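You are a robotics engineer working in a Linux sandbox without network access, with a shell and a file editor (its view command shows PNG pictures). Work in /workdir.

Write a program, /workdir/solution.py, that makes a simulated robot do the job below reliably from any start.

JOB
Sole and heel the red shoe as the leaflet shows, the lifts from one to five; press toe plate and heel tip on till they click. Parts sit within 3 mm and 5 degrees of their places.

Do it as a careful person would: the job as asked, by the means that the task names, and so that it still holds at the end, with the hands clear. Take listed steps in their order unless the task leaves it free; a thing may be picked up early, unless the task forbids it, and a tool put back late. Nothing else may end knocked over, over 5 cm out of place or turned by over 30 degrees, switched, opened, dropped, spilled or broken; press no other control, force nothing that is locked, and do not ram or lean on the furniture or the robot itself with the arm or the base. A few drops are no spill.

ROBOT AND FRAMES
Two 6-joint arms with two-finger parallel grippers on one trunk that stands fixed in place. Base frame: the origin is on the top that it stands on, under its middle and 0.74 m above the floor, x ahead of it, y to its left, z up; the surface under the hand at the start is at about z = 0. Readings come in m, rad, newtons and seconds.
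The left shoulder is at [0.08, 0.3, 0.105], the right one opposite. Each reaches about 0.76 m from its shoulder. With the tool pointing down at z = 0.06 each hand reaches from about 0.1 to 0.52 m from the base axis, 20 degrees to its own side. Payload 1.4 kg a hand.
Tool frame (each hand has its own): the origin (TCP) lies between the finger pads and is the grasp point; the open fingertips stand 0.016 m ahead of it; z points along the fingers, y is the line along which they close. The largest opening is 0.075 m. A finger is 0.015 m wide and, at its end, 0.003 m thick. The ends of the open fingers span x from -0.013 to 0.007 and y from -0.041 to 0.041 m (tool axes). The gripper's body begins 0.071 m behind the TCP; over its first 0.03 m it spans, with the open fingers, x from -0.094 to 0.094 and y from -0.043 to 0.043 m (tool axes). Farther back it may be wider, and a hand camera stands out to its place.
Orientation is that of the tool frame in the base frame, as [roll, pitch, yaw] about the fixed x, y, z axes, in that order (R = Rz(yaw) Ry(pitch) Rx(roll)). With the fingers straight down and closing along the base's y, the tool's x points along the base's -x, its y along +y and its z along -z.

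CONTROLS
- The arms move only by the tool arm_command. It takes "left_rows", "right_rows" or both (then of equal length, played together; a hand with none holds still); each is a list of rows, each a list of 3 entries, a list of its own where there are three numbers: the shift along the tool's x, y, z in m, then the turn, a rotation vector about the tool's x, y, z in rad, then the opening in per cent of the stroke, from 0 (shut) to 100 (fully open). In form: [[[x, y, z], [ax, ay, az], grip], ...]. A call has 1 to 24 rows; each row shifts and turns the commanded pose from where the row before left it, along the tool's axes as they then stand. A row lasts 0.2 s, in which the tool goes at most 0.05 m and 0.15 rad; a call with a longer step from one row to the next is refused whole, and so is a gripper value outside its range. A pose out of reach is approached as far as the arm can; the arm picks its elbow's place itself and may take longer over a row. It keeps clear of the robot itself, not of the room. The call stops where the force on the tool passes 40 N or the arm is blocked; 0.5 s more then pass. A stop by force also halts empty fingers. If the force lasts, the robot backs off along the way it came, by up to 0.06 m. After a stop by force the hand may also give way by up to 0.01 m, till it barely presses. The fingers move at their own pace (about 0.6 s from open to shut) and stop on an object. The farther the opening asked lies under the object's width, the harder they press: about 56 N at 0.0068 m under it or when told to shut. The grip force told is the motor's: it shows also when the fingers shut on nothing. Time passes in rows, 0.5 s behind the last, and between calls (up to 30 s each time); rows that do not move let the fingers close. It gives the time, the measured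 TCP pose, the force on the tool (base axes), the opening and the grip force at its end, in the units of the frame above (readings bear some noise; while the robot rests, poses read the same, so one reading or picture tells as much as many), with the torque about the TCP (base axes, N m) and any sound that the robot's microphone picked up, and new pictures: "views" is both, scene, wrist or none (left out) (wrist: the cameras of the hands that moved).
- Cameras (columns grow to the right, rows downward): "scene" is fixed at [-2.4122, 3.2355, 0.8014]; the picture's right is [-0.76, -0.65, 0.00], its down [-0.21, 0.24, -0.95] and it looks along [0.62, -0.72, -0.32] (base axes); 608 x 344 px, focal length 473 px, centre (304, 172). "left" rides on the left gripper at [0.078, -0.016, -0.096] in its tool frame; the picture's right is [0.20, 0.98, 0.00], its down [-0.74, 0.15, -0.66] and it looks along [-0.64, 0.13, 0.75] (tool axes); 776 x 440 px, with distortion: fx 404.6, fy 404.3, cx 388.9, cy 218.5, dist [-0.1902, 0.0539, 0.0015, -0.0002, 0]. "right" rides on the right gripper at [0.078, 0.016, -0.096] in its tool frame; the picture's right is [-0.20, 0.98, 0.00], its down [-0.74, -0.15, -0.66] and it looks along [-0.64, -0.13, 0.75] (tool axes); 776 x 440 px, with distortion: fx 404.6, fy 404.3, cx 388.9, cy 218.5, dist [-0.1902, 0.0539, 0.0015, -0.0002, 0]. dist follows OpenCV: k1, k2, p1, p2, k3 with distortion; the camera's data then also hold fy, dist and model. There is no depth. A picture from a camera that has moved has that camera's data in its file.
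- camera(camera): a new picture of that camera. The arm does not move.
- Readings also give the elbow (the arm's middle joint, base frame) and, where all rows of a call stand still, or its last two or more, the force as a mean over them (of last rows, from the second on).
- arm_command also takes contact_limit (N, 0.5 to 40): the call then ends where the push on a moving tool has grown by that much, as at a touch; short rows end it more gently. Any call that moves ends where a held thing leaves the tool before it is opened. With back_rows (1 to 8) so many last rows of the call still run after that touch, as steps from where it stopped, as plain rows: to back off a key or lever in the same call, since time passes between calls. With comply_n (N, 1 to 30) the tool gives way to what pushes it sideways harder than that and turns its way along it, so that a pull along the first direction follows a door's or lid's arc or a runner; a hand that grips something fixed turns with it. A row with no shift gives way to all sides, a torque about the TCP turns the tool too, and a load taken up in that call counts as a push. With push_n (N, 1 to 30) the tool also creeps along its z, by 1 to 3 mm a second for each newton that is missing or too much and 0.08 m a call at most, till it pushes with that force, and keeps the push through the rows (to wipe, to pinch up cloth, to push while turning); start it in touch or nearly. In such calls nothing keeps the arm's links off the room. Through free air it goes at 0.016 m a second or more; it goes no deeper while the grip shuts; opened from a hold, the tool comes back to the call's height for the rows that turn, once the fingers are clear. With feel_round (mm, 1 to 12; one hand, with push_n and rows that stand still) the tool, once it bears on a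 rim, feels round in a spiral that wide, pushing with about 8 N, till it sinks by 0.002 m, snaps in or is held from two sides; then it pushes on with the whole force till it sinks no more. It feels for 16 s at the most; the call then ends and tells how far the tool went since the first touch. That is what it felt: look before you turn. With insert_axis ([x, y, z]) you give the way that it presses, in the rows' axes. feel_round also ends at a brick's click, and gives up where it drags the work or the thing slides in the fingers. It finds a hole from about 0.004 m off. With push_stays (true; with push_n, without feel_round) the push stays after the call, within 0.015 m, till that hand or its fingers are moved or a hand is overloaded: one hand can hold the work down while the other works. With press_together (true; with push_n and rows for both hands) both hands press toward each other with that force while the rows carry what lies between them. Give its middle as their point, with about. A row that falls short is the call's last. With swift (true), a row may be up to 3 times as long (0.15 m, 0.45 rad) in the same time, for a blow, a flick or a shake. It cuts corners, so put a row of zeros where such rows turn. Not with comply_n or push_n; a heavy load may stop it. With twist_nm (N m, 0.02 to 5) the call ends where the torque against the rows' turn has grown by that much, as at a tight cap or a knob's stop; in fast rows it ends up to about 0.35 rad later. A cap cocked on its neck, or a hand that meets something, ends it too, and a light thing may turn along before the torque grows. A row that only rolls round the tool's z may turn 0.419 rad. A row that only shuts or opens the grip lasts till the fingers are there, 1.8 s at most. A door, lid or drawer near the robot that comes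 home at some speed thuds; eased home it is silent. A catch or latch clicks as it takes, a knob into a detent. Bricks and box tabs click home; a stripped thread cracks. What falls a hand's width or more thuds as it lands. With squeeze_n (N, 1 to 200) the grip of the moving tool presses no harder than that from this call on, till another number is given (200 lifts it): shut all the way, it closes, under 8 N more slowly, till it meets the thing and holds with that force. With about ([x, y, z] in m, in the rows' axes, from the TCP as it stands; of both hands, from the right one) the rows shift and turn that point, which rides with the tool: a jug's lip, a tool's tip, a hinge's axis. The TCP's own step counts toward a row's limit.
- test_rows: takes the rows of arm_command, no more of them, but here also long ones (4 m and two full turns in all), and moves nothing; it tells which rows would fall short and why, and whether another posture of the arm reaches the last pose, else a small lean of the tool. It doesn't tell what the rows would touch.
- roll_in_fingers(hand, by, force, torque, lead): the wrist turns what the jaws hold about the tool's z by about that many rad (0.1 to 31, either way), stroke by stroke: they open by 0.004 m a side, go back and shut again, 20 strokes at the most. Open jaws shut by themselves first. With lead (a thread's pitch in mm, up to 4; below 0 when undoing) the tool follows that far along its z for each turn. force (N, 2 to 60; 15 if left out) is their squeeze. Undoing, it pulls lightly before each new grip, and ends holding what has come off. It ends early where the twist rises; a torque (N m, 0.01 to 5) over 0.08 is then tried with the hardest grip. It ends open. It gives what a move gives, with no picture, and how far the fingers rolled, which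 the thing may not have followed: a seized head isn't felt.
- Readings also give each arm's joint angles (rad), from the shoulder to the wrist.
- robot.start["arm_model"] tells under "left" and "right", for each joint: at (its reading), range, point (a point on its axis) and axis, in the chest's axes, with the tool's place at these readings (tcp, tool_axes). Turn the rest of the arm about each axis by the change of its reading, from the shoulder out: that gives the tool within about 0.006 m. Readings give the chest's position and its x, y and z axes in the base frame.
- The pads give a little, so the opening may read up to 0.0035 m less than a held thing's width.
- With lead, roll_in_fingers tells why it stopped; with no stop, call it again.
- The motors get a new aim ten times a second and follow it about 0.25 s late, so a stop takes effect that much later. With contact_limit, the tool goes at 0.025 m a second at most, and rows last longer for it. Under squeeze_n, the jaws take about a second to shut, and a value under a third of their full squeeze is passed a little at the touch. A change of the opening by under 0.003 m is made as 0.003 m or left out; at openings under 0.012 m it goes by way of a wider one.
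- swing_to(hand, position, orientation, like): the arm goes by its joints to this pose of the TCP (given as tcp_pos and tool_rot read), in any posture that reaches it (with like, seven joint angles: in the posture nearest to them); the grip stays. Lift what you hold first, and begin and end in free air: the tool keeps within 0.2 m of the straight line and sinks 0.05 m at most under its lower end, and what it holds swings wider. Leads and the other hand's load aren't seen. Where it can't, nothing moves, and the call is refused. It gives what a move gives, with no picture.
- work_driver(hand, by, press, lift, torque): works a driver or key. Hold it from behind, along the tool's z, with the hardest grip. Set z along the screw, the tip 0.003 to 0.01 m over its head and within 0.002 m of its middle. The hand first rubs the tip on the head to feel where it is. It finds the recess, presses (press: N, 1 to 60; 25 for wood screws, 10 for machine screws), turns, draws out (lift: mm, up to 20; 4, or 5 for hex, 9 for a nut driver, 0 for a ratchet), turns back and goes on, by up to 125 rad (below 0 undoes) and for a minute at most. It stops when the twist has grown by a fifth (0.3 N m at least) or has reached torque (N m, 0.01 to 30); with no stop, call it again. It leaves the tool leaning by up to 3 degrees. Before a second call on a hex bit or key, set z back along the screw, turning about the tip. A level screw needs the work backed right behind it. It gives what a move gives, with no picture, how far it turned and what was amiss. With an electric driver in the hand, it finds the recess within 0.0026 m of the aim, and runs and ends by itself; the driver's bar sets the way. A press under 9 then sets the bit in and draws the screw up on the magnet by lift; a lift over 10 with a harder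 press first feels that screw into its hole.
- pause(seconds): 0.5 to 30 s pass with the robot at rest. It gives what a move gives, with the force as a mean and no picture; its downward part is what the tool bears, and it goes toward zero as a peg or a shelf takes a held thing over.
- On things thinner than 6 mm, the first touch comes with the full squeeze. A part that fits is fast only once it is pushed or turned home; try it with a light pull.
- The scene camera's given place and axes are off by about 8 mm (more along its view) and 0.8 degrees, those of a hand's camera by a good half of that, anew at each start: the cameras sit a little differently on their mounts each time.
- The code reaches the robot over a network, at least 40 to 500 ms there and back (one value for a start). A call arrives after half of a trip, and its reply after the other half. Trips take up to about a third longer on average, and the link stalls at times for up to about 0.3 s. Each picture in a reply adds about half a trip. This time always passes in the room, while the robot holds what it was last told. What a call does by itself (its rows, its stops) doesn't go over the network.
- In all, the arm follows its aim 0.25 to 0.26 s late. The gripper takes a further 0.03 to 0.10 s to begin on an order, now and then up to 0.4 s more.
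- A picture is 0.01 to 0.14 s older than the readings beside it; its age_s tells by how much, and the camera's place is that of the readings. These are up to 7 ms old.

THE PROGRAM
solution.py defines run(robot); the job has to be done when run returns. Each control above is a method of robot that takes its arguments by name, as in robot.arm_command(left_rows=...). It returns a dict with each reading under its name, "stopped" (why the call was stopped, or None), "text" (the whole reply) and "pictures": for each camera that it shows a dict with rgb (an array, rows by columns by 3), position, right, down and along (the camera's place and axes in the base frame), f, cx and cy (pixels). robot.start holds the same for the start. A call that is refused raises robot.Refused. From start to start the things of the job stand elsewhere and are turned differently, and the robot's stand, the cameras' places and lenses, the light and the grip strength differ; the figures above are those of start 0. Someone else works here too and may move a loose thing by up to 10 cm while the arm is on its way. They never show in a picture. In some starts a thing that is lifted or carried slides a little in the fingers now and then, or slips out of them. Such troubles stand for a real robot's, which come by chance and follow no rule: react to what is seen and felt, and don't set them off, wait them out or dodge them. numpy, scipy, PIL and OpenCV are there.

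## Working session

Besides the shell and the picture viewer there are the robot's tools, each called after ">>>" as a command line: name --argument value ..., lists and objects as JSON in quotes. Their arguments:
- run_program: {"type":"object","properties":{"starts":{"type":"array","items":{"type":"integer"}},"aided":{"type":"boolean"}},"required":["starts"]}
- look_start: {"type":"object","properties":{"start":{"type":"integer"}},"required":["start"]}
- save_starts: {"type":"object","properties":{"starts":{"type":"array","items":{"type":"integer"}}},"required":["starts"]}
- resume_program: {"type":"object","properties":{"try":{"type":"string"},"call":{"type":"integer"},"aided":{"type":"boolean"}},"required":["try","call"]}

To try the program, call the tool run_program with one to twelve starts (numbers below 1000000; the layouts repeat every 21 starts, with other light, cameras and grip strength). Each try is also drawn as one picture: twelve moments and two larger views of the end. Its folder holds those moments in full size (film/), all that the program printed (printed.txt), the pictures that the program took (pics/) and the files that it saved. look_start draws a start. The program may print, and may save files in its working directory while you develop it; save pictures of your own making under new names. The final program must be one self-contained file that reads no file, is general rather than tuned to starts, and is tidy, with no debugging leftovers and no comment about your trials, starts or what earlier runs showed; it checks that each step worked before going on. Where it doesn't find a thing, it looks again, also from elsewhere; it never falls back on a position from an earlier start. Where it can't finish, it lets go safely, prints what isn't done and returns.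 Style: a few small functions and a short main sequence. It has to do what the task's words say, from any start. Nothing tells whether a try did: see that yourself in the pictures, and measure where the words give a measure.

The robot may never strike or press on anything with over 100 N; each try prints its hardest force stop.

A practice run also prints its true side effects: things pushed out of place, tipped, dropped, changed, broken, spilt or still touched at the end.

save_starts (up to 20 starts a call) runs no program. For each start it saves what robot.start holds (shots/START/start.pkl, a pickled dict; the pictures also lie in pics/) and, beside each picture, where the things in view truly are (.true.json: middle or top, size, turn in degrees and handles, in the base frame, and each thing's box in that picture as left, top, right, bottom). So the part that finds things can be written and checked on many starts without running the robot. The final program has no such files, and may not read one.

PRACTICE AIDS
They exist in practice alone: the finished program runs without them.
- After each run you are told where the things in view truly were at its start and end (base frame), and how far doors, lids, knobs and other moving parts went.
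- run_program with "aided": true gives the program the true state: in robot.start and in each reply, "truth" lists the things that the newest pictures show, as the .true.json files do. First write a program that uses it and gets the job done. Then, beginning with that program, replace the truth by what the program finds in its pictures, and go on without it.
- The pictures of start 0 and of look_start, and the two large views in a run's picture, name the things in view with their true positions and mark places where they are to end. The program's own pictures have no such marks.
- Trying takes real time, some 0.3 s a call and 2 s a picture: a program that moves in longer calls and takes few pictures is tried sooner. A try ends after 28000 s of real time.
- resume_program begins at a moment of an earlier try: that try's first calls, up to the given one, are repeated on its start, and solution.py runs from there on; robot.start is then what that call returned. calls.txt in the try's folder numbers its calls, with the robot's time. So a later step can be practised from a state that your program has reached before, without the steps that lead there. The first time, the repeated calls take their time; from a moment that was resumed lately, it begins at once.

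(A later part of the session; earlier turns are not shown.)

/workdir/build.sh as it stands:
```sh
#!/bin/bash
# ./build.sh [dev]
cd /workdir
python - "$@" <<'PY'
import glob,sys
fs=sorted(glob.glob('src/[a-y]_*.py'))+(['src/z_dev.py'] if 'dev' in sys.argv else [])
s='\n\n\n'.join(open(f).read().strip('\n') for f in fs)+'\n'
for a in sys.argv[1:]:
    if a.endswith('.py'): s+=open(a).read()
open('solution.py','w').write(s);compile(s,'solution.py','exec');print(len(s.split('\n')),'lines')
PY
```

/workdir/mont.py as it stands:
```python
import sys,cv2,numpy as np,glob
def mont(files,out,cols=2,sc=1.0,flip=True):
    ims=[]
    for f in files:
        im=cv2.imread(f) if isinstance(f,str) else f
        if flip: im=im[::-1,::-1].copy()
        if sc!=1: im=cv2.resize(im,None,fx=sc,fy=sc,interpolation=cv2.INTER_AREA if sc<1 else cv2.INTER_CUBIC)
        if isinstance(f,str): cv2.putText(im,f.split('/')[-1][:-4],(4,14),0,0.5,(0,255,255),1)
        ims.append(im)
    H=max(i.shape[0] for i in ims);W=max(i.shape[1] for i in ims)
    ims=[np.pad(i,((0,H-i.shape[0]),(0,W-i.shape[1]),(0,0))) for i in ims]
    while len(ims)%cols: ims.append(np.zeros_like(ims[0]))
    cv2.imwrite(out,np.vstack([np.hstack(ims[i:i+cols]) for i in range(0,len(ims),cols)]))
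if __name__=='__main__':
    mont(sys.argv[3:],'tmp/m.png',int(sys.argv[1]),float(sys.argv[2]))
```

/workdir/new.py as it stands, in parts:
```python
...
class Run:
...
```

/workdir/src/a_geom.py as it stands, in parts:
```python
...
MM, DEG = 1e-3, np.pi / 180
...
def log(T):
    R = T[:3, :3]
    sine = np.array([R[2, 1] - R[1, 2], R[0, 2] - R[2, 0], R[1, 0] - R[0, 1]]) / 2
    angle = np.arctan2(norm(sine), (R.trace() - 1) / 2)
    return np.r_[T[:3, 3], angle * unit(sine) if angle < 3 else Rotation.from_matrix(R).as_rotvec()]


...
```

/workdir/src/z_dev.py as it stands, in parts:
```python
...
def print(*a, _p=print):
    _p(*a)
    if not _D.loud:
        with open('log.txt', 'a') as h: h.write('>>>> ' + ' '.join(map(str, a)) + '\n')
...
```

```bash
cd /workdir && head -c 29000 src/g_job.py
```

```text
# ---------------------------------------------------------------- getting ready

def find_shoe(world):
    arm = world.left
    for pan in (0.4, 0.7, 0.1, 1.0, 0.55, -0.2):
        arm.swing(tucked(np.r_[pan, arm.at[1:5], pan]))
        if world.spot_shoe(arm):
            return
    raise Failed("the red shoe is not to be seen")


def calibrate(world):
    """Fit the cameras to the fingers, find the shoe and look at it from all sides that the work needs."""
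    for arm in world.arms:
        for _ in range(3):
            travel(world, arm)
            if world.fit_fingers(arm):
                break
            arm.shift((0, 0, -0.03))
        else:
            raise Failed(f"the {arm.hand} camera does not show the fingers")
    find_shoe(world)
    left, right = world.arms
    for along, yaw, distance in [(0.05, 90, 0.21), (0.13, 60, 0.2), (0.06, 20, 0.22), (0.07, 130, 0.2)]:
        if gaze(world, left, apply(world.shoe.pose, np.array([along, 0, 0.01])), heading(world.shoe.pose) + yaw * DEG, distance):
            world.look(left)
    for part, lean in (TOE_PLATE, 28), (LIFTS[0], 15), (SOLE, -18):
        travel(world, left, up(0.05) @ world.seat(part) @ part.grip(lean * DEG).pose)
        world.look(left)
    travel(world, left)
    for along, yaw, distance in [(0.14, 140, 0.23), (0.12, 110, 0.22), (0.15, 170, 0.21)]:
        if gaze(world, right, apply(world.shoe.pose, np.array([along, 0, 0.02])), heading(world.shoe.pose) + yaw * DEG, distance):
            world.look(right)
    travel(world, right)


# ---------------------------------------------------------------- finding and taking parts

def use(world, arm):
    """Rest the other arm, out of this one's way."""
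    other = world.other(arm)
    if np.abs(other.q - resting(other)).max() > 0.1:
        travel(world, other)


SURVEY = [(0.26, 0), (0.31, 20), (0.19, 25), (0.37, 28), (0.27, 55), (0.41, 8), (0.18, -10), (0.38, 55), (0.3, -28),
          (0.17, 65), (0.3, 85), (0.2, -50)]


def outward(arm, point):
    return np.arctan2(*(point - arm.points[0])[1::-1])


def confirm(world, part):
    """Look at a part where it is expected, from a side where a mere drawing does not pass. Gives the arm that saw it."""
    mark = world.places[part]
    point = mark.pose[:3, 3]
    arm, yaw, distance = world.left, heading(world.shoe.pose) + 60 * DEG, 0.17
    if point[2] < 0.1:
        arm = world.nearer(point)[0]
        yaw, distance = outward(arm, point), 0.21
    use(world, arm)
    for turn in 20, -20, 50, -50:
        if gaze(world, arm, point, yaw + turn * DEG, distance):
            fit = world.look(arm)[1].get(mark)
            if fit and fit.support > 0.6 and fit.share > 0.5:
                return arm
    world.forget(part)
    return None


def seek(world, part):
    """Look around for a part, first where it was last. Gives the side of it that is seen."""
    hint = world.last.get(part.name, (world.right if part in HEEL_PARTS else world.left).points[0] + (0.26, 0, 0))
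    stops = [(arm, arm.points[0] * (1, 1, 0) + reach * np.array([np.cos(pan), np.sin(pan), 0]), 0)
             for arm in world.arms for reach, pan in np.array(SURVEY) * (1, DEG)]
    stops.sort(key=lambda stop: norm(stop[1] - hint))
    if part.name in world.last:
        stops = [(world.nearer(hint)[0], hint * (1, 1, z), turn) for z, turn in [(1, 0), (0, 25), (0, -25)]] + stops
    for arm, point, turn in stops + [(arm, point, 35) for arm, point, _ in stops]:
        use(world, arm)
        if gaze(world, arm, point, outward(arm, point) + turn * DEG, 0.26):
            votes = Counter()
            if (side := world.spot(arm, part, votes)) and (arm := confirm(world, side)):
                side = part.name in world.last and world.spot(arm, part, votes) or side
                world.lay_out(side)
                return side
    raise Failed(f"the {part.name} is not to be seen")


def ease(world, arm, part, T, width, ample=MM):
    """How freely the hand stands at T and comes down to it: over 0 it can, and at 1 there is ample room."""
    score = 1
    for height, give in (0, 0), (0.015, 0), (0.045, 0.3):
        if score > 0:
            score = min(score, (arm.margin(up(height) @ T) + give) / 0.07 - 1)
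    for height, wanted in (0.0025, MM), (0.015, ample), (0.03, ample), (0.045, ample):
        if score > 0:
            score = min(score, clearance(world, arm, up(height) @ T, width, part) / wanted)
    return score


def setting_grips(world, part):
    """The grips in which the left hand can set a part, the best first."""
    over = up(part.entry + 3 * MM) @ world.seat(part)
    return sorted((grip for grip in part.setting_grips() if world.left.margin(over @ grip.pose) > 0.07),
                  key=lambda grip: world.left.margin(over @ grip.pose) < 0.13)


def options(world, part):
    """Groups of grips with their arm, the best first, and whether the part can be set in them."""
    arms = world.nearer(world.places[part].pose[:3, 3])
    if arms[0] is world.left and part.side > 0:
        yield world.left, setting_grips(world, part), True
    for arm, cant, hold, turn in product(arms, (0, 7, -7, 13, -13, 20, -20), range(len(part.holds)), (0, np.pi)):
        yield arm, [part.grip(lean * DEG, cant * DEG, hold, turn) for lean in (15, 25, 5, -5, -15, 35, -25)], False


def choose_grip(world, part):
    """The arm, grip and opening to take a part with, and whether it can then be set without a new grip."""
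    rest = world.places[part].pose
    for arm, grips, direct in options(world, part):
        grips = [grip for grip in grips
                 if all(norm(log(inv(T) @ rest @ grip.pose) / spread(8, 9)) > 1 for T in world.blocked)]
        for gap in 12 * MM, 6 * MM:
            eases = [ease(world, arm, part, rest @ grip.pose, min(grip.width + gap, 0.075)) for grip in grips]
            for k in np.argsort(np.negative(eases), kind="stable"):
                T = rest @ grips[k].pose
                if eases[k] > 0 and arm.reaches(up(0.02) @ T, pose((-0.004, 0, -0.003)) @ T):
                    return arm, grips[k], min(grips[k].width + gap, 0.075), direct
    raise Failed(f"the {part.name} lies out of reach")


def lift(world, arm):
    """Draw the hand straight up till it is clear."""
    T = arm.tool()
    height = next((h for h in (0.02, 0.035) if clearance(world, arm, up(h) @ T) > 0.004), 0.05)
    arm.go(up(height) @ T, gain=0)


def approach(world, arm, part, grip, opening):
    """Bring the open fingers down round a part, looking on the way."""
    mark = world.places[part]
    wide = min(clearance(world, arm, up(h) @ mark.pose @ grip.pose, 0.075, part) for h in (0.015, 0.045)) > 0.004
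    arm.open(0.075 if wide else opening)
    travel(world, arm, up(0.045) @ mark.pose @ grip.pose)
    for step, height in enumerate((0.015, 0.006, 0, 0, 0, 0, 0, 0)):
        if mark not in world.look(arm)[1]:
            world.forget(part)
            raise Missed(f"The {part.name} is not where it was.")
        T = mark.pose @ grip.pose
        if np.abs(log(inv(arm.tool()) @ T) / spread((1.2, 1.2, 0.6), 1.5)).max() < max(1, step - 4):
            return
        if step == 1:
            arm.open(opening)
        if not arm.go(up(height) @ T, gain=0.7 if step else 1, contact_limit=12) and arm.tool()[2, 3] > T[2, 3] + 2.5 * MM:
            break
    world.blocked.append(T)
    raise Missed(f"Something is in the hand's way at the {part.name}.")


def shut(arm, part, T, grip):
    """Shut the fingers on a part at T; tell whether they hold it."""
    arm.open(0, squeeze_n=10 if part.black else 200)
    if abs(arm.width - grip.width) < 5 * MM:
        grasp = inv(arm.tool()) @ T
        arm.held, arm.span, arm.grasp = part, grip.width, pose((0, -(grasp @ grip.hold)[1, 3], 0)) @ grasp
        arm.grasps = [arm.grasp]
    return arm.held is part


def pick(world, arm, part, grip, opening):
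    """Take a part from where it lies."""
    use(world, arm)
    approach(world, arm, part, grip, opening)
    if not shut(arm, part, world.places[part].pose, grip):
        world.blocked.append(arm.tool())
        raise Missed(f"The fingers missed the {part.name}.")
    world.blocked, world.stock = [], [other for other in world.stock if other is not part]
    del world.places[part]
    lift(world, arm)
    world.look(arm)


def let_go(world, arm):
    """Open the fingers a little and draw them up; expect the part where it was."""
    part, T = arm.held, arm.tool() @ arm.grasp
    arm.held = None
    arm.open(arm.width + 8 * MM)
    lift(world, arm)
    arm.open(0.075)
    return T


def berths(world, lying):
    """Poses for a thing with these points on the bare table, from between the arms outward."""
    grid = product(np.arange(0.14, 0.42, 0.02), np.arange(-0.22, 0.56, 0.02))
    for place in sorted(grid, key=lambda place: norm(np.subtract(place, (0.2, 0.1)))):
        if world.distances(np.array([[*place, 0.005]])) > 0.02:
            poses = [level((*place, 0), yaw) for yaw in np.arange(0, 360, 20) * DEG]
            yield from (T for T in poses if world.distances(apply(T, lying)).min() > 0.015)


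def choose_berth(world, arm):
    """The tool's pose for laying the held part down where the left hand then takes it best."""
    part, grips = arm.held, (setting_grips(world, arm.held) or arm.held.setting_grips())[:2]
    tool = part.lying @ inv(arm.grasp)
    excess = max(0., np.pi - tilt(tool) - 33 * DEG)
    tool = pose(turn=excess * unit(np.cross([0, 0, 1], tool[:3, 2]))) @ tool
    points = apply(tool, np.r_[hand_points(round(arm.width, 3))[0], apply(arm.grasp, part.shape.points)])
    tool, best, chosen = up(-points[:, 2].min()) @ tool, 0, None
    for k, T in enumerate(berths(world, apply(part.lying, part.shape.points[::4]))):
        score = ease(world, arm, part, T @ tool, arm.width + 8 * MM, 8 * MM)
        if score > best:
            taking = max(ease(world, world.left, part, T @ part.lying @ grip.pose, grip.width + 12 * MM, 8 * MM)
                         for grip in grips)
            score = min(score, max(taking, 0.01))
        if score > best and arm.reaches(up(0.04) @ T @ tool, T @ tool):
            best, chosen = score, T @ tool
        if best > max(1 - (k + 1) / 400, 0.01 * (k < 1000)):
            break
    if chosen is None:
        raise Failed(f"there is no room to lay the {part.name} down")
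    return chosen


def set_down(world, arm):
    """Lay the held part on the table."""
    use(world, arm)
    part, T = arm.held, choose_berth(world, arm)
    travel(world, arm, up(0.04) @ T)
    world.look(arm)
    arm.go(up(0.008) @ T, gain=1)
    arm.shift((0, 0, -0.016), pace=0.002, contact_limit=5)
    world.place(part, let_go(world, arm))
    world.look(arm)


def choose_meeting(world, giver, taker):
    """The giver's pose for holding its part up between the arms, and the taker's grip on the part's other side."""
    part, tool = giver.held.other, inv(giver.grasp @ giver.held.overturned())
    grips = [part.grip(lean * DEG, 0, hold, turn) for lean, hold, turn in product((5, 20), range(len(part.holds)), (0, np.pi))]
    grips = [grip for grip in grips if finger_shape(giver.width).distances(
        apply(inv(tool) @ up(-0.004) @ grip.pose, hand_points(round(grip.width, 3))[0])).min() > 0.005]
    places = [level((0.25, 0, 0.28), yaw * DEG) @ pose(turn=(-np.sign(taker.points[0, 1]) * np.pi / 2, 0, 0))
              @ pose(turn=(0, 0, roll * DEG)) for yaw, roll in product((0, -20, 20), range(0, 360, 20))]
    places = [T for T in places if giver.margin(T @ tool) > 0.1 and clearance(world, giver, T @ tool) > 0.01]
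    choices = [(min(giver.margin(T @ tool), taker.margin(T @ grip.pose), taker.margin(T @ up(0.06) @ grip.pose)), T, grip)
               for T, grip in product(places, grips) if clearance(world, taker, T @ grip.pose) > 0.01]
    margin, T, grip = max(choices, key=lambda choice: choice[0], default=(0, None, None))
    if margin < 0.1:
        raise Missed(f"The hands cannot pass the {part.name} in this grip.")
    return T @ tool, grip


def turn_over(world, giver):
    """Pass the held part to the other hand, which takes it from its other side. Gives that arm."""
    taker, part = world.other(giver), giver.held.other
    T, grip = choose_meeting(world, giver, taker)
    travel(world, giver, T)
    world.place(part, giver.tool() @ giver.grasp @ giver.held.overturned(), 3, 2)
    mark = world.places[part]
    away = 0.06 * mark.pose[:3, 2]
    try:
        travel(world, taker, pose(away) @ mark.pose @ grip.pose)
        for height in 0.025, 0.008, -0.002, -0.002:
            world.look(taker)
            taker.go(mark.pose @ up(height) @ grip.pose, contact_limit=10)
    finally:
        del world.places[part]
    if not shut(taker, part, mark.pose, grip):
        taker.open(0.075)
        taker.shift(away)
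        raise Missed(f"The fingers missed the {part.name}.")
    giver.held = None
    giver.open(0.075)
    giver.shift(-away)
    taker.shift(away)
    return taker


# ---------------------------------------------------------------- setting parts

def miss(world, part, T):
    """How far a part at T lies beside its seat, how far over it at its pins, and how far over or under it anywhere."""
    points = np.r_[part.pins[:2], part.face]
    off = apply(inv(world.seat(part)) @ T, points) - points
    return norm(off[:, :2], axis=1).max(), off[:2, 2].max(), np.abs(off[:, 2]).max()


def align(world, part, aim, turns, **options):
    """Bring the held part to a pose relative to its seat, looking after each move; tell how it misses the seat."""
    arm = world.left
    for _ in range(turns):
        arm.go(world.seat(part) @ aim @ inv(arm.grasp), **options)
        world.look(arm)
        beside, _, over = miss(world, part, arm.tool() @ arm.grasp @ inv(aim))
        if (beside < 0.6 * MM and over < 1.3 * MM) or arm.force[2] > 15:
            break
    return miss(world, part, arm.tool() @ arm.grasp)


def thread(world, part):
    """Get the held part on to its pins, trying a little to each side if it stops on them."""
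    for x, y in np.array([(0, 0), (0, 0), (0, 1), (0, -1), (1, 0), (-1, 0), (0, 2), (0, -2)]) * 0.8 * MM:
        align(world, part, pose((x, y, part.entry + 0.002)), 7)
        _, height, _ = align(world, part, pose((x, y, part.entry - 0.004)), 1, gain=0.3, pace=0.002)
        if click(world.left) if part.clicks and height < part.entry - 0.0012 else height < part.entry - 0.0022:
            return True
        align(world, part, up(part.entry + 0.006), 1, gain=0.3)
    return False


def click(arm):
    """Press down ever harder till a click is heard, then ease off; tell whether there was one."""
    arm.heard = ""
    for force in 14, 22, 30:
        if "snap" not in arm.heard:
            arm.press(force)
    arm.press(2)
    return "snap" in arm.heard


def lower(world, part):
    """Lower the held part the rest of the way; raise it and try again while it is seen to stop on a rim."""
    for attempt in range(5):
        align(world, part, up(part.rim + 0.002), 1, gain=0.3, pace=0.004, contact_limit=12)
        if part not in LIFTS:
            align(world, part, up(part.rim + 0.002), 3, contact_limit=12)
        beside, _, over = align(world, part, up(part.rim / 4), 1, gain=0.3, pace=0.002)
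        if part in LIFTS or over < 0.75 * part.rim or beside < (0.7 + 0.1 * attempt) * MM:
            return


def insert(world, part):
    """Bring the held part over its seat, lower it on to it and let it go; tell whether it is home."""
    arm = world.left
    travel(world, arm, up(part.entry + 0.018) @ world.seat(part) @ inv(arm.grasp))
    world.look(arm)
    align(world, part, up(part.entry + 0.006), 1, gain=1)
    if part is HEEL_TIP:
        arm.open(0, squeeze_n=200)
        world.look(arm)
    if part is not CORK and not thread(world, part):
        set_down(world, arm)
        world.forget(part)
        return False
    if not part.clicks:
        lower(world, part)
    let_go(world, arm)
    return inspect(world, part) or part.clicks or nudge(world, part)


def inspect(world, part):
    """Tell whether a part that was just let go sits in its seat; if not, expect it where it seems to be."""
    arm = world.left
    view = world.snap(arm)
    whole = Shape().add(world.shoe.shape, np.eye(4)).add(part.shape, part.seat)
    fit = view.track(whole, inv(arm.camera()) @ world.shoe.pose, 2 * world.doubt(arm, world.shoe))
    if fit.support > 0.55:
        world.note(arm, {world.shoe: fit})
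    fit, _ = view.check(part.shape, inv(arm.camera()) @ world.seat(part), spread((0.5, 0.5, 0.3), (0.3, 0.3, 1)), spread(2, 4))
    world.place(part, arm.camera() @ fit.pose, 3)
    return fit.support > 0.55 and seated(world, part)


def seated(world, part):
    beside, _, over = miss(world, part, world.places[part].pose)
    return beside < 2 * MM and over < 1.5 * MM


def push_edge(world, part):
    """With shut fingers, push the edge of a part that stands out over the rim of its hollow inward."""
    arm, edge = world.left, (part.shape.slants > 0) & (np.abs(part.shape.points[:, 0]) < 0.04)
    points, sides = part.shape.points[edge], part.shape.walls[edge]
    off = apply(inv(world.seat(part)) @ world.places[part].pose, points) - points
    k = np.argmax((off * sides).sum(1) + off[:, 2] / 2)
    rim = world.seat(part) @ pose(points[k] + (0, 0, part.rim))
    grip = max(part.setting_grips(), key=lambda grip: min(arm.margin(up(0.02) @ rim @ grip.pose), 0.1))
    tip = np.abs(sides[k] @ grip.hold[:3, :2]) @ (5.5 * MM, 2.8 * MM)
    travel(world, arm, rim @ pose((tip + 0.009) * sides[k] + (0, 0, 0.04)) @ grip.pose)
    arm.open(0)
    for out, height in (0.009, 0.006), (0.009, 0), (0.009, 0), (0.004, 0), (0.001, 0), (-0.002, 0):
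        world.look(arm)
        arm.go(rim @ pose((tip + out) * sides[k] + (0, 0, height)) @ grip.pose, pace=0.002, contact_limit=12)
    lift(world, arm)
    arm.open(0.075)
    travel(world, arm, up(0.02) @ world.seat(part) @ grip.pose)


def nudge(world, part):
    """Work a part that lies askew on the rim of its hollow into it; tell whether it is home."""
    for _ in range(3 if part in (SHANK, CORK) else 0):
        beside, _, over = miss(world, part, world.places[part].pose)
        if max(beside, over) > 7 * MM:
            break
        push_edge(world, part)
        if inspect(world, part):
            return True
    return False


def locate(world, part):
    """The side of a part that lies up, once it has been seen where it is."""
    for side in part, part.other:
        if side in world.places and confirm(world, side):
            return side
    return seek(world, part)


def advance(world, part):
    """Find the part and take the next step with it; tell whether it is home."""
    side = locate(world, part)
    if side is part and ((seated(world, part) and not part.clicks) or nudge(world, part)):
        return True
    arm, grip, opening, direct = choose_grip(world, side)
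    pick(world, arm, side, grip, opening)
    if direct:
        return insert(world, part)
    set_down(world, arm if side is part else turn_over(world, arm))
    return False


def recover(world):
    """After a miss or a slip: lay down what is still held, note where to look for the rest, and get the hands clear."""
    for arm in world.arms:
        if arm.held and arm.width > 2 * MM:
            arm.grasps, arm.span = [], arm.width
            with suppress(Failed):
                set_down(world, arm)
        if arm.held:
            world.last[arm.held.name], arm.held = (arm.tool() @ arm.grasp)[:3, 3], None
        if clearance(world, arm, arm.tool()) < 0.012:
            if not arm.opening:
                arm.open(arm.width + 8 * MM)
            lift(world, arm)
        arm.open(0.075)


def fit_part(world, part):
    for _ in range(12):
        try:
            if advance(world, part):
                return world.join(part)
        except Missed as trouble:
            print(trouble)
            recover(world)
    raise Failed(f"the {part.name} could not be set")


def run(robot):
    world = World(robot)
    try:
        calibrate(world)
        locate(world, LIFTS[0])
        for part in PARTS:
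            fit_part(world, part)
    except (Failed, robot.Refused) as trouble:
        print(f"Stopped: {trouble}. Not done: {', '.join(part.name for part in world.loose)}.")
    with suppress(Failed, robot.Refused):
        recover(world)
        for arm in world.arms:
            travel(world, arm)
```

```bash
cd /workdir && cat src/z_dev.py && cat ex11.py && cat new.py && cat t_flip.py && cat ed.py && ./build.sh
```

```text
# ================================================================ development only
import pickle as _pickle, time as _time, traceback as _tb
np.set_printoptions(precision=2, suppress=True, linewidth=220)
def _sh():
    x = _D.world.shoe.pose[0, 3]
    return level([min((.3414, .2914, .3164, .3664, .3914), key=lambda v: abs(v - x)), .2072, .1187], -90 * DEG)
_D = SimpleNamespace(n=0, log=[], truth={}, t0=_time.process_time(), save=True, rt=0, loud=False, inject=0, rng=None, moving=False, drops=0)
def _inject(kw):
    key = next(k for k in kw if k.endswith('_rows')); rows = kw[key]
    if _D.moving and rows[0][2] == 0 and _D.moving.held and _D.drops > 0 and _D.rng.random() < _D.inject:
        k = int(_D.rng.integers(1, len(rows) + 1)); z = [0, 0, 0]; _D.drops -= 1
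        kw[key] = rows[:min(k, 20)] + [r[:2] + [100] for r in rows[min(k, 20):][:1]] + [[z, z, 100], [z, z, 0]]
        _say('INJECT', _D.moving.held.name, k, len(rows))
def _md(v): return np.r_[v[:3] / MM, v[3:] / DEG].round(1)
def _tpart(x):
    n = x['name']
    if n == 'heel lift': return LIFTS[int(np.argmin(np.abs(np.array([.05, .048, .046, .043, .041]) - x['size'][1])))]
    return {'cork filler': CORK, 'leather sole': SOLE, 'rubber heel tip': HEEL_TIP, 'shank': SHANK, 'toe plate': TOE_PLATE}.get(n)
def _say(*a):
    s = f"[{_D.n} {_D.rt:.0f}s] " + ' '.join(map(str, a))
    with open('log.txt', 'a') as h: h.write(s + '\n')
    if _D.loud: print(s)
def print(*a, _p=print):
    _p(*a)
    if not _D.loud:
        with open('log.txt', 'a') as h: h.write('>>>> ' + ' '.join(map(str, a)) + '\n')
class _Robot:
    def __init__(s, r): s.r = r; s.start = r.start; s.Refused = r.Refused; _D.log.append(('start', {}, r.start))
    def __getattr__(s, name):
        def call(**kw):
            if name == 'arm_command' and _D.inject: _inject(kw)
            rep = getattr(s.r, name)(**kw); _D.n += 1; _D.rt = rep.get('time', _D.rt)
            keep = {k: v for k, v in rep.items() if k != 'pictures'}
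            keep['pictures'] = {c: {k: v for k, v in p.items() if k != 'rgb'} for c, p in rep.get('pictures', {}).items()}
            _D.log.append((name, kw, keep))
            if rep.get('truth'): _D.truth = {_tpart(x): x for x in rep['truth'] if _tpart(x)}
            odd = [l for l in rep['text'].split('\n') if not l.startswith(('stopped in', 'time', 'left_', 'right_', 'chest', 'left joints', 'right joints', 'truth', 'stops so far', 'head pan')) and 'joints allow' not in l and 'hardest press' not in l]
            if name not in ('camera', 'test_rows') and (odd or rep['stopped']): _say('   !!', str(rep['stopped'])[:75], odd)
            return rep
        return call
def _overlay(view, items, name):
    if not _D.save: return
    im = view.rgb.astype(np.uint8)[:, :, ::-1].copy()
    for shape, T, B in items:
        keep = view.blockers; view.blockers = [b for b in keep if b[0] is not shape]
        p, n = view.edges(shape, T, B); view.blockers = keep
        if not len(p): continue
        uv = project(apply(T, p)); d, f = view.measure(uv, n, 2)
        for u, dd, ff in zip(uv, d, f):
            cv2.circle(im, tuple(np.rint(u * 16).astype(int)), 10, (0, 255, 0) if ff * np.exp(-(dd / 1.2) ** 2) > .3 else (255, 0, 255), -1, cv2.LINE_AA, 4)
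    cv2.imwrite(f'o{_D.n:03d}.jpg', im, [cv2.IMWRITE_JPEG_QUALITY, 88])
def _name(world, m): return 'shoe' if m is world.shoe else next((p.name.replace(' ', '')[:5] + '~' * (p.side < 0) for p, k in world.places.items() if k is m), '?')
_look, _held, _note = World.look, World.fit_held, World.note
def _look2(world, arm):
    _D.world = world; view, fits = _look(world, arm); eye = inv(arm.camera())
    items = [(m.shape, f.pose, []) for m, f in fits.items()] + ([(arm.held.shape, inv(arm.mount) @ arm.grasp, [])] if arm.held else [])
    _overlay(view, items, '')
    s = ' '.join(f"{_name(world, m)}:{f.support:.2f}/{f.share:.1f}" for m, f in fits.items())
    extra = ''
    if arm.held:
        p = arm.held; e = log(inv(world.shoe.pose @ p.seat) @ arm.tool() @ arm.grasp)
        if norm(e[:3]) < .07 and p.side > 0:
            extra = f" seat {_md(e)}"
            if p in _D.truth: extra += f" T{_terr(p)}"
    _say('  look', arm.hand[0], s, 'loc', _md(log(arm.local))[:3], 'F', arm.force, extra)
    return view, fits
def _terr(p):
    _SH = _sh(); x = _D.truth[p]; P = apply(_SH @ p.seat, p.shape.points); m = (P.min(0) + P.max(0)) / 2; d = _SH[:3, :3].T @ (np.array(x['centre']) - m)
    return f"{(d / MM).round(1)} yaw {x['yaw'] + 90:.0f} tilt {x.get('tilt')}"
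def _held2(world, view, arm):
    g = arm.grasp; p = arm.held
    try: _held(world, view, arm)
    except Missed:
        _overlay(view, [(p.shape, inv(arm.mount) @ g, [])], ''); _say('  held LOST width', arm.width); raise
    view.blockers.pop(); f = view.refine(p.shape, inv(arm.mount) @ arm.grasp, spread(.01, .01), reaches=(2,)); view.blockers.append((p.shape, f.pose))
    d = _md(log(inv(g) @ arm.grasp))
    if np.abs(d).max() > .25 or f.support < .6: _say(f'  held {f.support:.2f}/{f.share:.1f} moved', d, 'w', arm.width)
World.look, World.fit_held = _look2, _held2
class _P(_pickle.Pickler):
    def persistent_id(s, o):
        if isinstance(o, _Robot): return ('robot', 0)
        if isinstance(o, Part): return ('part', (PARTS + [p.other for p in PARTS]).index(o))
        if isinstance(o, type) and globals().get(o.__name__) is o: return ('cls', o.__name__)
def _snap(world, f):
    with open(f, 'wb') as h: _P(h, 4).dump(world)
def _load(robot, data):
    import io
    class U(_pickle.Unpickler):
        def persistent_load(s, k): return robot if k[0] == 'robot' else (PARTS + [p.other for p in PARTS])[k[1]] if k[0] == 'part' else globals()[k[1]]
    w = U(io.BytesIO(data)).load()
    if not hasattr(w, 'stock'): w.stock = [p for p in w.loose if p in w.places]
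    return w
def _trace(name, show=None):
    f = globals()[name]
    def g(world, *a, **k):
        if name in ('insert', 'pick', 'fit_part') and _D.save: _snap(world, f'state_{_D.n}_{name}.pkl')
        _say(name, *[getattr(x, 'name', getattr(x, 'hand', '')) + '~' * (getattr(x, 'side', 1) < 0) for x in a])
        r = f(world, *a, **k)
        if show: show(world, a, r)
        return r
    globals()[name] = g
def _ins(world, a, r):
    p = a[0]
    _say('  inspected', p.name, r, _md(log(inv(world.seat(p)) @ world.places[p].pose)), _terr(p) if p in _D.truth else '')
for _n in 'calibrate fit_part seek pick set_down turn_over insert let_go recover'.split(): _trace(_n)
for _n in 'confirm thread lower push_edge advance'.split(): _trace(_n, lambda w, a, r, n=_n: _say('  ', n, '->', r))
_trace('inspect', _ins)
_trace('choose_berth', lambda w, a, r: _say('  berth', _md(log(r @ a[0].grasp))))
_trace('choose_grip', lambda w, a, r: _say('  grip', r[0].hand, 'tilt', round(180 - tilt(r[1].pose) / DEG), _md(log(r[1].hold)), r[2:], 'at', _md(log(w.places[a[0]].pose))))
_check = View.check
def _check2(view, shape, T, tight, wide, *a):
    fit, moved = _check(view, shape, T, tight, wide, *a)
    _D.fit = fit
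    if moved or not view.blockers[0][0] or fit.support < .6 or _D.insp: _say(f'    check {fit.support:.2f}/{fit.share:.1f}', moved, _md(log(inv(T) @ fit.pose)))
    if _D.insp: _overlay(view, [(shape, fit.pose, [])], '')
    return fit, moved
View.check = _check2
_D.insp = False
_inspect = inspect
def inspect(world, part):
    _D.insp = True
    try: return _inspect(world, part)
    finally: _D.insp = False
_swing = Arm.swing
def _swing2(arm, *a, **k):
    _D.moving = arm
    try: return _swing(arm, *a, **k)
    finally: _D.moving = False
Arm.swing = _swing2
_seek = seek
def seek(world, part):
    r = _seek(world, part); x = _D.truth.get(part, {})
    _say('  FOUND', part.name, r.side, _md(log(world.places[r].pose)), 'truth', x.get('centre'), x.get('tilt'))
    return r
_run = run
def run(robot):
    try: _run(_Robot(robot))
    except Exception: _tb.print_exc(); print(_tb.format_exc())
    finally:
        print('cpu', round(_time.process_time() - _D.t0))
        if _D.save: _pickle.dump(_D.log, open('log.pkl', 'wb'))

def _run(robot):
    world=World(robot);_D.world=world
    _D.rng=np.random.default_rng(int(abs(robot.start['left_tcp_pos'][2])*1e4+robot.start['pictures']['left']['f']*100))
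    calibrate(world);locate(world,LIFTS[0]);locate(world,SHANK)
    order=[PARTS[k] for k in _D.rng.permutation([0,1,3,4,5,6,7,8,9])[:6]]+[SOLE]*int(_D.rng.random()<.5)
    for part in order:
        drops=0;lost=False
        for k in range(9):
            try:
                side=locate(world,part)
                x=_D.truth.get(part,{})
                if lost: print('DROP',part.name,'side',side.side,'truth',x.get('centre'),x.get('tilt'),'call',_D.n)
                _snap(world,f'state_{_D.n}_grip.pkl')
                arm, grip, opening, direct = choose_grip(world, side)
                pick(world, arm, side, grip, opening);lost=False
                if drops==2: set_down(world,arm);break
                if not direct:
                    _D.inject,_D.drops=(.3 if drops==0 and side is part else 0),1
                    set_down(world, arm if side is part else turn_over(world, arm));continue
                _D.inject,_D.drops=1,1
                travel(world, arm, up(part.entry + 0.018) @ world.seat(part) @ inv(arm.grasp))
            except Missed as e:
                _D.inject=0
                if 'slipped' in str(e): drops+=1;lost=True
                else: print(e,_D.n)
                recover(world);_snap(world,f'state_{_D.n}_lost.pkl')
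            except Failed as e:
                x=_D.truth.get(part,{});print('FAILED',e,x.get('centre'),x.get('tilt'),'call',_D.n);_D.inject=0;recover(world);break
            _D.inject=0
import glob,pickle,time,json,sys
for f in sorted(glob.glob('/workdir/src/[a-y]_*.py')): exec(compile(open(f).read(),f,'exec'))
from mont import mont
np.set_printoptions(precision=3,suppress=True,linewidth=200)
def draw(view,items,sc=1,box=None):
    im=view.rgb.astype(np.uint8)[:,:,::-1].copy()
    if box is None: box=(0,0,*CANVAS)
    x0,y0,x1,y1=box;im=cv2.resize(im[y0:y1,x0:x1],None,fx=sc,fy=sc,interpolation=cv2.INTER_CUBIC)
    for it in items:
        p,n=view.edges(*it)
        if not len(p): continue
        uv=project(apply(it[1],p));d,f=view.measure(uv,n,2)
        for u,dd,ff in zip(uv,d,f):
            cv2.circle(im,tuple(np.rint(((u-[x0,y0]+.5)*sc-.5)*16).astype(int)),int(10*max(1,sc/2)),(0,255,0) if ff*np.exp(-(dd/1.2)**2)>.3 else (255,0,255),-1,cv2.LINE_AA,4)
    return im
class Fake:
    def __init__(s,start): s.start=start;s.next=start
    def camera(s,camera): return s.next
def tpart(x):
    n=x['name']
    if n=='heel lift': return LIFTS[int(np.argmin(np.abs(np.array([.05,.048,.046,.043,.041])-x['size'][1])))]
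    return {'cork filler':CORK,'leather sole':SOLE,'rubber heel tip':HEEL_TIP,'shank':SHANK,'toe plate':TOE_PLATE}.get(n)
def tpose(x):
    p=tpart(x);m=(p.shape.points.min(0)+p.shape.points.max(0))/2
    return level([*x['centre'][:2],x['foot_top_z'][0]+p.foot],x['yaw']*DEG)@pose([-m[0],-m[1],0])
def md(v): return np.r_[v[:3]/MM,v[3:]/DEG].round(2)
class Run:
    def __init__(s,name):
        s.dir=glob.glob(f'/workdir/runs/{name}*')[0];s.log=pickle.load(open(s.dir+'/log.pkl','rb'))
        fs=sorted(glob.glob(s.dir+'/pics/*.png'),key=lambda f:int(f.split('/')[-1].split('_')[0]))
        cams=[i for i,l in enumerate(s.log) if l[0]=='camera'];s.files=dict(zip(cams,fs[len(fs)-len(cams):]))
    def pic(s,n):
        p=dict(next(iter(s.log[n][2]['pictures'].values())));p['rgb']=cv2.imread(s.files[n])[:,:,::-1].copy();return p
    def crop(s,n,box,sc=4):
        im=cv2.imread(s.files[n])[::-1,::-1];x0,y0,x1,y1=box
        im=cv2.resize(im[y0:y1,x0:x1],None,fx=sc,fy=sc,interpolation=cv2.INTER_CUBIC);cv2.putText(im,str(n),(4,20),0,.7,(0,255,255),2);return im
from new import *
exec(open('src/z_dev.py').read())
_D.save=False
import sys
class R:
    def test_rows(s,**k): return {'text':''}
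for f in sys.argv[1:]:
    w=_load(R(),open(f,'rb').read());_D.world=w
    print(f,w.shoe.pose[:3,3])
    for p in (LIFTS[0],TOE_PLATE,CORK,SHANK,SOLE):
        for arm,h,lean in product(w.arms,range(len(p.holds)),(15,-25)):
            g=p.other.grip(lean*DEG,0,h,0)
            arm.held,arm.grasp,arm.width=p.other,inv(g.pose),g.width
            t=time.time();tk=w.other(arm)
            try:
                T,grip=choose_meeting(w,arm,tk);q=arm.nearest(T);T2=T@arm.grasp@p.other.overturned()@grip.pose
                print(p.name,arm.hand,h,lean,'q',q.round(1),tk.nearest(T2).round(1),'hold',md(log(grip.hold))[[0,5]],'w',round(grip.width,3),round(arm.margin(T),2),round(tk.margin(T2),2),round(time.time()-t,1),'s')
            except Failed as e: print(p.name,arm.hand,h,lean,e,round(time.time()-t,1))
            arm.held=None
def sub(f,a,b):
    f='/workdir/src/'+f;s=open(f).read(); assert s.count(a)==1,(f,a,s.count(a)); open(f,'w').write(s.replace(a,b))
def between(f,a,b,new):
    f='/workdir/src/'+f;s=open(f).read();i=s.index(a);j=len(s) if b is None else s.index(b,i);open(f,'w').write(s[:i]+new+s[j:])
1554 lines
```

```bash
cd /workdir && grep -n -B22 "in the hand's way" runs/029_start36/log.txt | cut -c1-220 | sed -n 1,110p
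```

```text
11-[26 43s] seek lift 1
12-[28 45s]   look r  loc [0. 0. 0.] F [ 2.1 -1.1  1.8] 
13-[28 45s] confirm lift 1
14-[30 48s]   look r lift1:0.75/1.3 loc [0. 0. 0.] F [-3.6 -1.4 -1.9] 
15-[30 48s]    confirm -> <<run_path>.Arm object at 0x7faf37be4550>
16-[30 48s]   FOUND lift 1 1 [ 341.  -152.5   19.7   -0.1   -0.3 -101. ] truth [0.347, -0.151, 0.023] 0
17-[30 48s] seek shank
18-[33 53s]   look l shoe:0.83/0.3 loc [-0.  -0.3 -0.1] F [ 0.3 -0.2  1.2] 
19-[33 53s] confirm shank
20-[35 57s]   look l shank:0.74/1.4 loc [-0.   0.1 -0. ] F [-2.4 -0.8 -1.7] 
21-[35 57s]    confirm -> <<run_path>.Arm object at 0x7faf37b127b0>
22-[35 57s]   FOUND shank 1 [232.4 412.7  27.8   0.   -0.1 -82.9] truth [0.237, 0.4, 0.039] 0
23-[35 57s] confirm toe plate
24-[37 60s]   look l shoe:0.71/0.4 shank:0.91/1.4 corkf:0.70/1.3 sole:0.91/0.9 toepl:0.86/1.2 loc [-0.1  0.2  0. ] F [-0.9  0.7  0.2] 
25-[37 60s]    confirm -> <<run_path>.Arm object at 0x7faf37b127b0>
26-[37 60s] choose_grip toe plate
27-[38 60s]   grip left tilt 21 [ 0. -0.  0.  0.  0. 90.] (np.float64(0.03577740740740741), True) at [255.  236.1  19.1  -0.    0.  -83. ]
28-[38 60s] pick left toe plate  
29-[41 65s]   look l shoe:0.76/0.5 shank:0.93/1.0 corkf:0.78/1.4 sole:0.88/1.2 toepl:0.88/1.2 loc [-0.4 -0.3  0.1] F [-1.  -0.9  2.1] 
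30-[43 67s]   look l shank:0.63/0.8 corkf:0.82/1.4 sole:0.85/1.0 toepl:0.87/1.2 loc [-0.3 -0.2  0.2] F [-0.6  0.3  2.2] 
31-[46 69s]   look l shank:0.80/0.8 corkf:0.81/1.4 sole:0.75/1.0 toepl:0.88/1.2 loc [-0.5 -0.  -0.1] F [-5.9  2.6 10.9] 
32-[47 71s]    !! stopped in row 1 (left hand): the force on the tool changed by as much as w []
33:>>>> Something is in the hand's way at the toe plate. 47
--
401-[608 1076s]   grip right tilt 15 [ 0.1 -0.   0.   0.   0.  90. ] (np.float64(0.07020749999999999), False) at [199.3  42.6   0.3   0.1  -0.1 -99.8]
402-[608 1076s] pick right lift 3  
403-[611 1084s]   look r lift2:0.94/0.6 lift4:0.90/1.1 lift5:0.90/1.2 lift1:0.92/0.4 lift3:0.95/1.3 loc [0.5 0.2 0. ] F [2.  4.9 0.2] 
404-[613 1086s]   look r lift2:0.94/0.5 lift4:0.90/0.9 lift5:0.83/1.1 lift1:0.93/0.6 lift3:0.97/1.3 loc [ 0.5  0.4 -0.2] F [-0.4 -0.5  1.2] 
405-[616 1089s]   look r lift2:0.86/0.3 lift4:0.89/1.0 lift1:0.92/0.6 lift3:0.96/1.3 loc [-0.5  0.1 -0.2] F [ 0.  -1.6  0. ] 
406-[618 1090s]   look r lift2:0.85/0.3 lift1:0.92/0.7 lift3:0.95/1.3 loc [-0.2 -0.2  0.2] F [0.7 0.1 1.8] 
407-[621 1094s]   look r lift2:0.84/0.2 lift4:0.89/1.3 lift5:0.77/0.7 lift1:0.92/0.6 loc [-0.1 -0.1  0.1] F [ 0.4 -1.4 -1.5] 
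408-[621 1094s] set_down right
409-[621 1094s] choose_berth right
410-[624 1094s]   berth [ 200.   40.    0.    0.    0. -100.]
411-[626 1100s]   look r lift2:0.92/0.5 lift4:0.86/1.3 lift5:0.86/0.8 lift1:0.95/0.3 loc [-0.5 -0.3 -0. ] F [-0.8 -3.   0.6] 
412-[628 1104s]    !! stopped in row 7 (right hand): the force on the tool changed by as much as  []
413-[628 1104s] let_go right
414-[632 1108s]   look r lift2:0.92/0.5 lift4:0.91/1.0 lift5:0.84/1.0 lift1:0.92/0.6 lift3:0.96/1.3 loc [-0.1 -0.3  0.2] F [-0.4 -0.5 -1.2] 
415-[632 1108s] confirm lift 2
416-[634 1114s]   look r lift2:0.95/1.2 lift4:0.97/0.3 lift5:0.80/1.1 heelt:0.96/0.7 lift1:0.95/0.5 lift3:0.96/0.8 loc [-0.2  0.1 -0. ] F [-2.5 -4.7 -2.8] 
417-[634 1114s]    confirm -> <<run_path>.Arm object at 0x7faf37be4550>
418-[634 1114s] choose_grip lift 2
419-[635 1114s]   grip right tilt 15 [ 0.1 -0.   0.   0.   0.  90. ] (np.float64(0.07140149999999999), False) at [ 275.2  -45.    20.1    0.3   -0.4 -101. ]
420-[635 1114s] pick right lift 2  
421-[638 1120s]   look r lift2:0.94/1.3 lift4:0.88/1.3 lift5:0.81/1.3 heelt:0.97/0.6 loc [ 0.5  0.8 -0.8] F [-8.6 -7.5 12.6] 
422-[639 1122s]    !! stopped in row 2 (right hand): the force on the tool changed by as much as  []
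423:>>>> Something is in the hand's way at the lift 2. 639
424-[639 1122s] recover
425-[642 1126s] confirm lift 2
426-[644 1130s]   look r lift2:0.95/1.2 lift5:0.80/1.2 heelt:0.96/0.7 lift1:0.96/0.7 lift3:0.95/0.9 loc [-0.  -0.2  0.1] F [-2.7 -3.8 -2.3] 
427-[644 1130s]    confirm -> <<run_path>.Arm object at 0x7faf37be4550>
428-[644 1130s] choose_grip lift 2
429-[645 1130s]   grip right tilt 25 [ 0.1 -0.   0.   0.   0.  90. ] (np.float64(0.07140149999999999), False) at [ 275.2  -45.1   20.1    0.3   -0.4 -101. ]
430-[645 1130s] pick right lift 2  
431-[648 1136s]   look r lift2:0.95/1.3 lift4:0.87/1.3 lift5:0.82/1.3 heelt:0.97/0.6 loc [ 0.2  0.7 -0.4] F [-4.2 -3.4  7.2] 
432-[649 1138s]    !! stopped in row 2 (right hand): the force on the tool changed by as much as  []
433:>>>> Something is in the hand's way at the lift 2. 649
434-[649 1138s] recover
435-[652 1142s] confirm lift 2
436-[654 1146s]   look r lift2:0.95/1.2 lift5:0.84/1.1 heelt:0.97/0.7 lift1:0.96/0.6 lift3:0.96/0.9 loc [ 0.1 -0.4  0.2] F [-2.4 -4.4 -2. ] 
437-[654 1146s]    confirm -> <<run_path>.Arm object at 0x7faf37be4550>
438-[654 1146s] choose_grip lift 2
439-[655 1146s]   grip right tilt 35 [ 0.1 -0.   0.   0.   0.  90. ] (np.float64(0.07140149999999999), False) at [ 275.2  -45.    20.1    0.3   -0.4 -101. ]
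440-[655 1146s] pick right lift 2  
441-[658 1152s]   look r lift2:0.94/1.1 lift4:0.87/1.3 lift5:0.77/1.3 heelt:0.97/0.5 loc [-0.1  0.6 -0.1] F [-0.2 -0.2  2.7] 
442-[659 1154s]    !! stopped in row 4 (right hand): the force on the tool changed by as much as  []
443:>>>> Something is in the hand's way at the lift 2. 659
```

```bash
cd /workdir && cat > t_way.py <<'E'
from new import *
import sys
r=Run(sys.argv[1])
for n in range(int(sys.argv[2]),int(sys.argv[3])+1):
    name,kw,rep=r.log[n]
    h='left' if 'left' in str(kw.keys())+str(kw.get('camera')) else 'right'
    if name=='arm_command':
        rows=kw[h+'_rows'];s=np.sum([x[0] for x in rows],0)
        print(n,h,len(rows),(s/MM).round(1),rows[0][2].__round__(0),'pos',np.array(rep[h+'_tcp_pos']),'F',rep[h+'_ft_force'],'q',rep[h+'_joint angles'],'w',rep[h+'_grip_width'],str(rep['stopped'])[:200])
    else: print(n,name)
E
python t_way.py 029_start36 635 661; python t_way.py 029_start36 38 50; python - <<'E'
import cv2,numpy as np
ims=[cv2.imread(f'/workdir/runs/029_start36/o{n:03d}.jpg') for n in (638,658,43,46)]
cv2.imwrite('/workdir/tmp/a.jpg',np.vstack([np.hstack(ims[:2]),np.hstack(ims[2:])]))
E
```

```text
635 test_rows
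636 right 2 [0. 0. 0.] 95.0 pos [ 0.259 -0.07   0.117] F [-2.3, -3.1, -2.1] q [0.901, 0.244, 0.0, 1.574, 1.283, 1.569, -0.33] w 0.072 None
637 right 15 [-15.9  45.7  38.8] 95.0 pos [ 0.273 -0.041  0.091] F [-8.6, -7.5, 12.6] q [0.878, 0.18, 0.0, 1.747, 1.052, 1.787, 1.035] w 0.0713 None
638 camera
639 right 4 [ 5.2  3.1 35.7] 95.0 pos [ 0.272 -0.041  0.09 ] F [-5.2, -5.8, 8.4] q [0.881, 0.176, 0.0, 1.754, 1.049, 1.791, 1.04] w 0.0715 stopped in row 2 (right hand): the force on the tool changed by as much as was asked; the commanded pose now lies on the row's line, as far along as the tool got
640 left 2 [0. 0. 0.] 100.0 pos [0.236 0.395 0.216] F [0.4, 0.0, -0.4] q [-0.492, -0.325, 0.0, 1.717, 1.426, 1.578, 0.021] w 0.075 None
641 right 3 [ -6.   -0.1 -19.2] 95.0 pos [ 0.273 -0.042  0.104] F [-2.5, -1.1, -1.6] q [0.878, 0.18, 0.0, 1.695, 1.11, 1.791, 1.04] w 0.072 None
642 right 2 [0. 0. 0.] 100.0 pos [ 0.274 -0.042  0.104] F [-0.5, -0.6, -1.4] q [0.878, 0.18, 0.0, 1.693, 1.114, 1.791, 1.04] w 0.075 None
643 right 15 [  7.9 -48.3 -16.6] 100.0 pos [ 0.261 -0.069  0.119] F [-2.7, -3.8, -2.3] q [0.899, 0.25, 0.0, 1.562, 1.288, 1.567, -0.332] w 0.075 None
644 camera
645 test_rows
646 right 2 [0. 0. 0.] 95.0 pos [ 0.261 -0.069  0.118] F [-1.7, -2.5, -1.5] q [0.901, 0.253, 0.0, 1.562, 1.288, 1.567, -0.333] w 0.072 None
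647 right 16 [-9.1 51.  39.5] 95.0 pos [ 0.274 -0.04   0.089] F [-4.2, -3.4, 7.2] q [0.965, 0.12, 0.0, 1.838, 0.958, 1.967, 1.101] w 0.0715 None
648 camera
649 right 4 [14.3  2.2 30.2] 95.0 pos [ 0.274 -0.044  0.083] F [-2.7, -2.9, -0.9] q [0.97, 0.124, 0.0, 1.857, 0.953, 1.988, 1.122] w 0.072 stopped in row 2 (right hand): the force on the tool changed by as much as was asked; the commanded pose now lies on the row's line, as far along as the tool got
650 left 2 [0. 0. 0.] 100.0 pos [0.236 0.395 0.216] F [1.3, -0.2, -0.5] q [-0.492, -0.325, 0.0, 1.717, 1.426, 1.578, 0.021] w 0.075 None
651 right 3 [ -9.7  -0.4 -17.9] 95.0 pos [ 0.276 -0.043  0.102] F [0.0, 0.7, -2.3] q [0.965, 0.117, 0.0, 1.792, 1.018, 1.984, 1.115] w 0.072 None
652 right 2 [0. 0. 0.] 100.0 pos [ 0.275 -0.043  0.102] F [-0.4, 0.3, -0.9] q [0.963, 0.117, 0.0, 1.791, 1.019, 1.981, 1.11] w 0.075 None
653 right 16 [  4.7 -50.4 -21.6] 100.0 pos [ 0.259 -0.068  0.118] F [-2.4, -4.4, -2.0] q [0.906, 0.253, 0.0, 1.559, 1.293, 1.569, -0.326] w 0.075 None
654 camera
655 test_rows
656 right 2 [0. 0. 0.] 95.0 pos [ 0.259 -0.068  0.118] F [-1.6, -2.7, -0.7] q [0.906, 0.255, 0.0, 1.559, 1.293, 1.569, -0.326] w 0.072 None
657 right 16 [-2.7 53.1 39.3] 95.0 pos [ 0.273 -0.036  0.088] F [-0.2, -0.2, 2.7] q [1.056, 0.082, 0.0, 1.922, 0.871, 2.14, 1.162] w 0.072 None
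658 camera
659 right 4 [20.1 -0.5 24. ] 95.0 pos [ 0.274 -0.037  0.073] F [-1.7, -3.3, -0.4] q [1.068, 0.091, 0.0, 1.979, 0.806, 2.176, 1.192] w 0.0718 stopped in row 4 (right hand): the force on the tool changed by as much as was asked; the commanded pose now lies on the row's line, as far along as the tool got
660 left 2 [0. 0. 0.] 100.0 pos [0.236 0.395 0.216] F [1.2, -0.1, 0.4] q [-0.492, -0.325, 0.0, 1.717, 1.426, 1.578, 0.021] w 0.075 None
661 right 3 [-13.    0.1 -15.7] 95.0 pos [ 0.274 -0.037  0.092] F [0.3, 0.5, -2.3] q [1.061, 0.082, 0.0, 1.909, 0.888, 2.162, 1.18] w 0.072 None
38 test_rows
39 left 2 [0. 0. 0.] 48.0 pos [0.226 0.225 0.108] F [-0.4, -0.8, 1.0] q [0.36, -0.253, 0.0, 2.103, 1.23, 1.62, 0.468] w 0.0361 None
40 left 6 [-18.7  10.1  29. ] 48.0 pos [0.261 0.235 0.08 ] F [-1.0, -0.9, 2.1] q [0.358, -0.391, 0.0, 2.314, 0.895, 1.761, 0.525] w 0.0361 None
41 camera
42 left 3 [11.   1.5 27. ] 48.0 pos [0.26  0.236 0.05 ] F [-0.6, 0.3, 2.2] q [0.356, -0.37, 0.0, 2.421, 0.77, 1.761, 0.529] w 0.0361 None
43 camera
44 left 2 [0. 0. 0.] 48.0 pos [0.26  0.236 0.05 ] F [-0.3, -0.2, 0.9] q [0.356, -0.37, 0.0, 2.421, 0.77, 1.761, 0.529] w 0.0361 None
45 left 1 [ 3.8 -0.1  7.4] 48.0 pos [0.26  0.235 0.044] F [-5.9, 2.6, 10.9] q [0.36, -0.368, 0.0, 2.447, 0.737, 1.763, 0.534] w 0.0357 None
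46 camera
47 left 1 [3.5 0.7 6.8] 48.0 pos [0.261 0.236 0.042] F [-7.9, 2.1, 7.8] q [0.354, -0.377, 0.0, 2.461, 0.716, 1.761, 0.531] w 0.0359 stopped in row 1 (left hand): the force on the tool changed by as much as was asked; the commanded pose now lies on the row's line, as far along as the tool got
48 left 4 [-13.3  -0.7 -32.5] 48.0 pos [0.26  0.236 0.074] F [-0.1, 0.2, -2.7] q [0.358, -0.401, 0.0, 2.346, 0.866, 1.765, 0.532] w 0.0361 None
49 left 2 [0. 0. 0.] 100.0 pos [0.261 0.237 0.074] F [-0.9, -0.3, -1.1] q [0.354, -0.401, 0.0, 2.344, 0.866, 1.765, 0.532] w 0.075 None
50 right 2 [0. 0. 0.] 100.0 pos [ 0.264 -0.297  0.218] F [0.4, 0.1, -0.3] q [0.016, -0.311, 0.0, 1.696, 1.431, 1.576, 0.005] w 0.075 None
```

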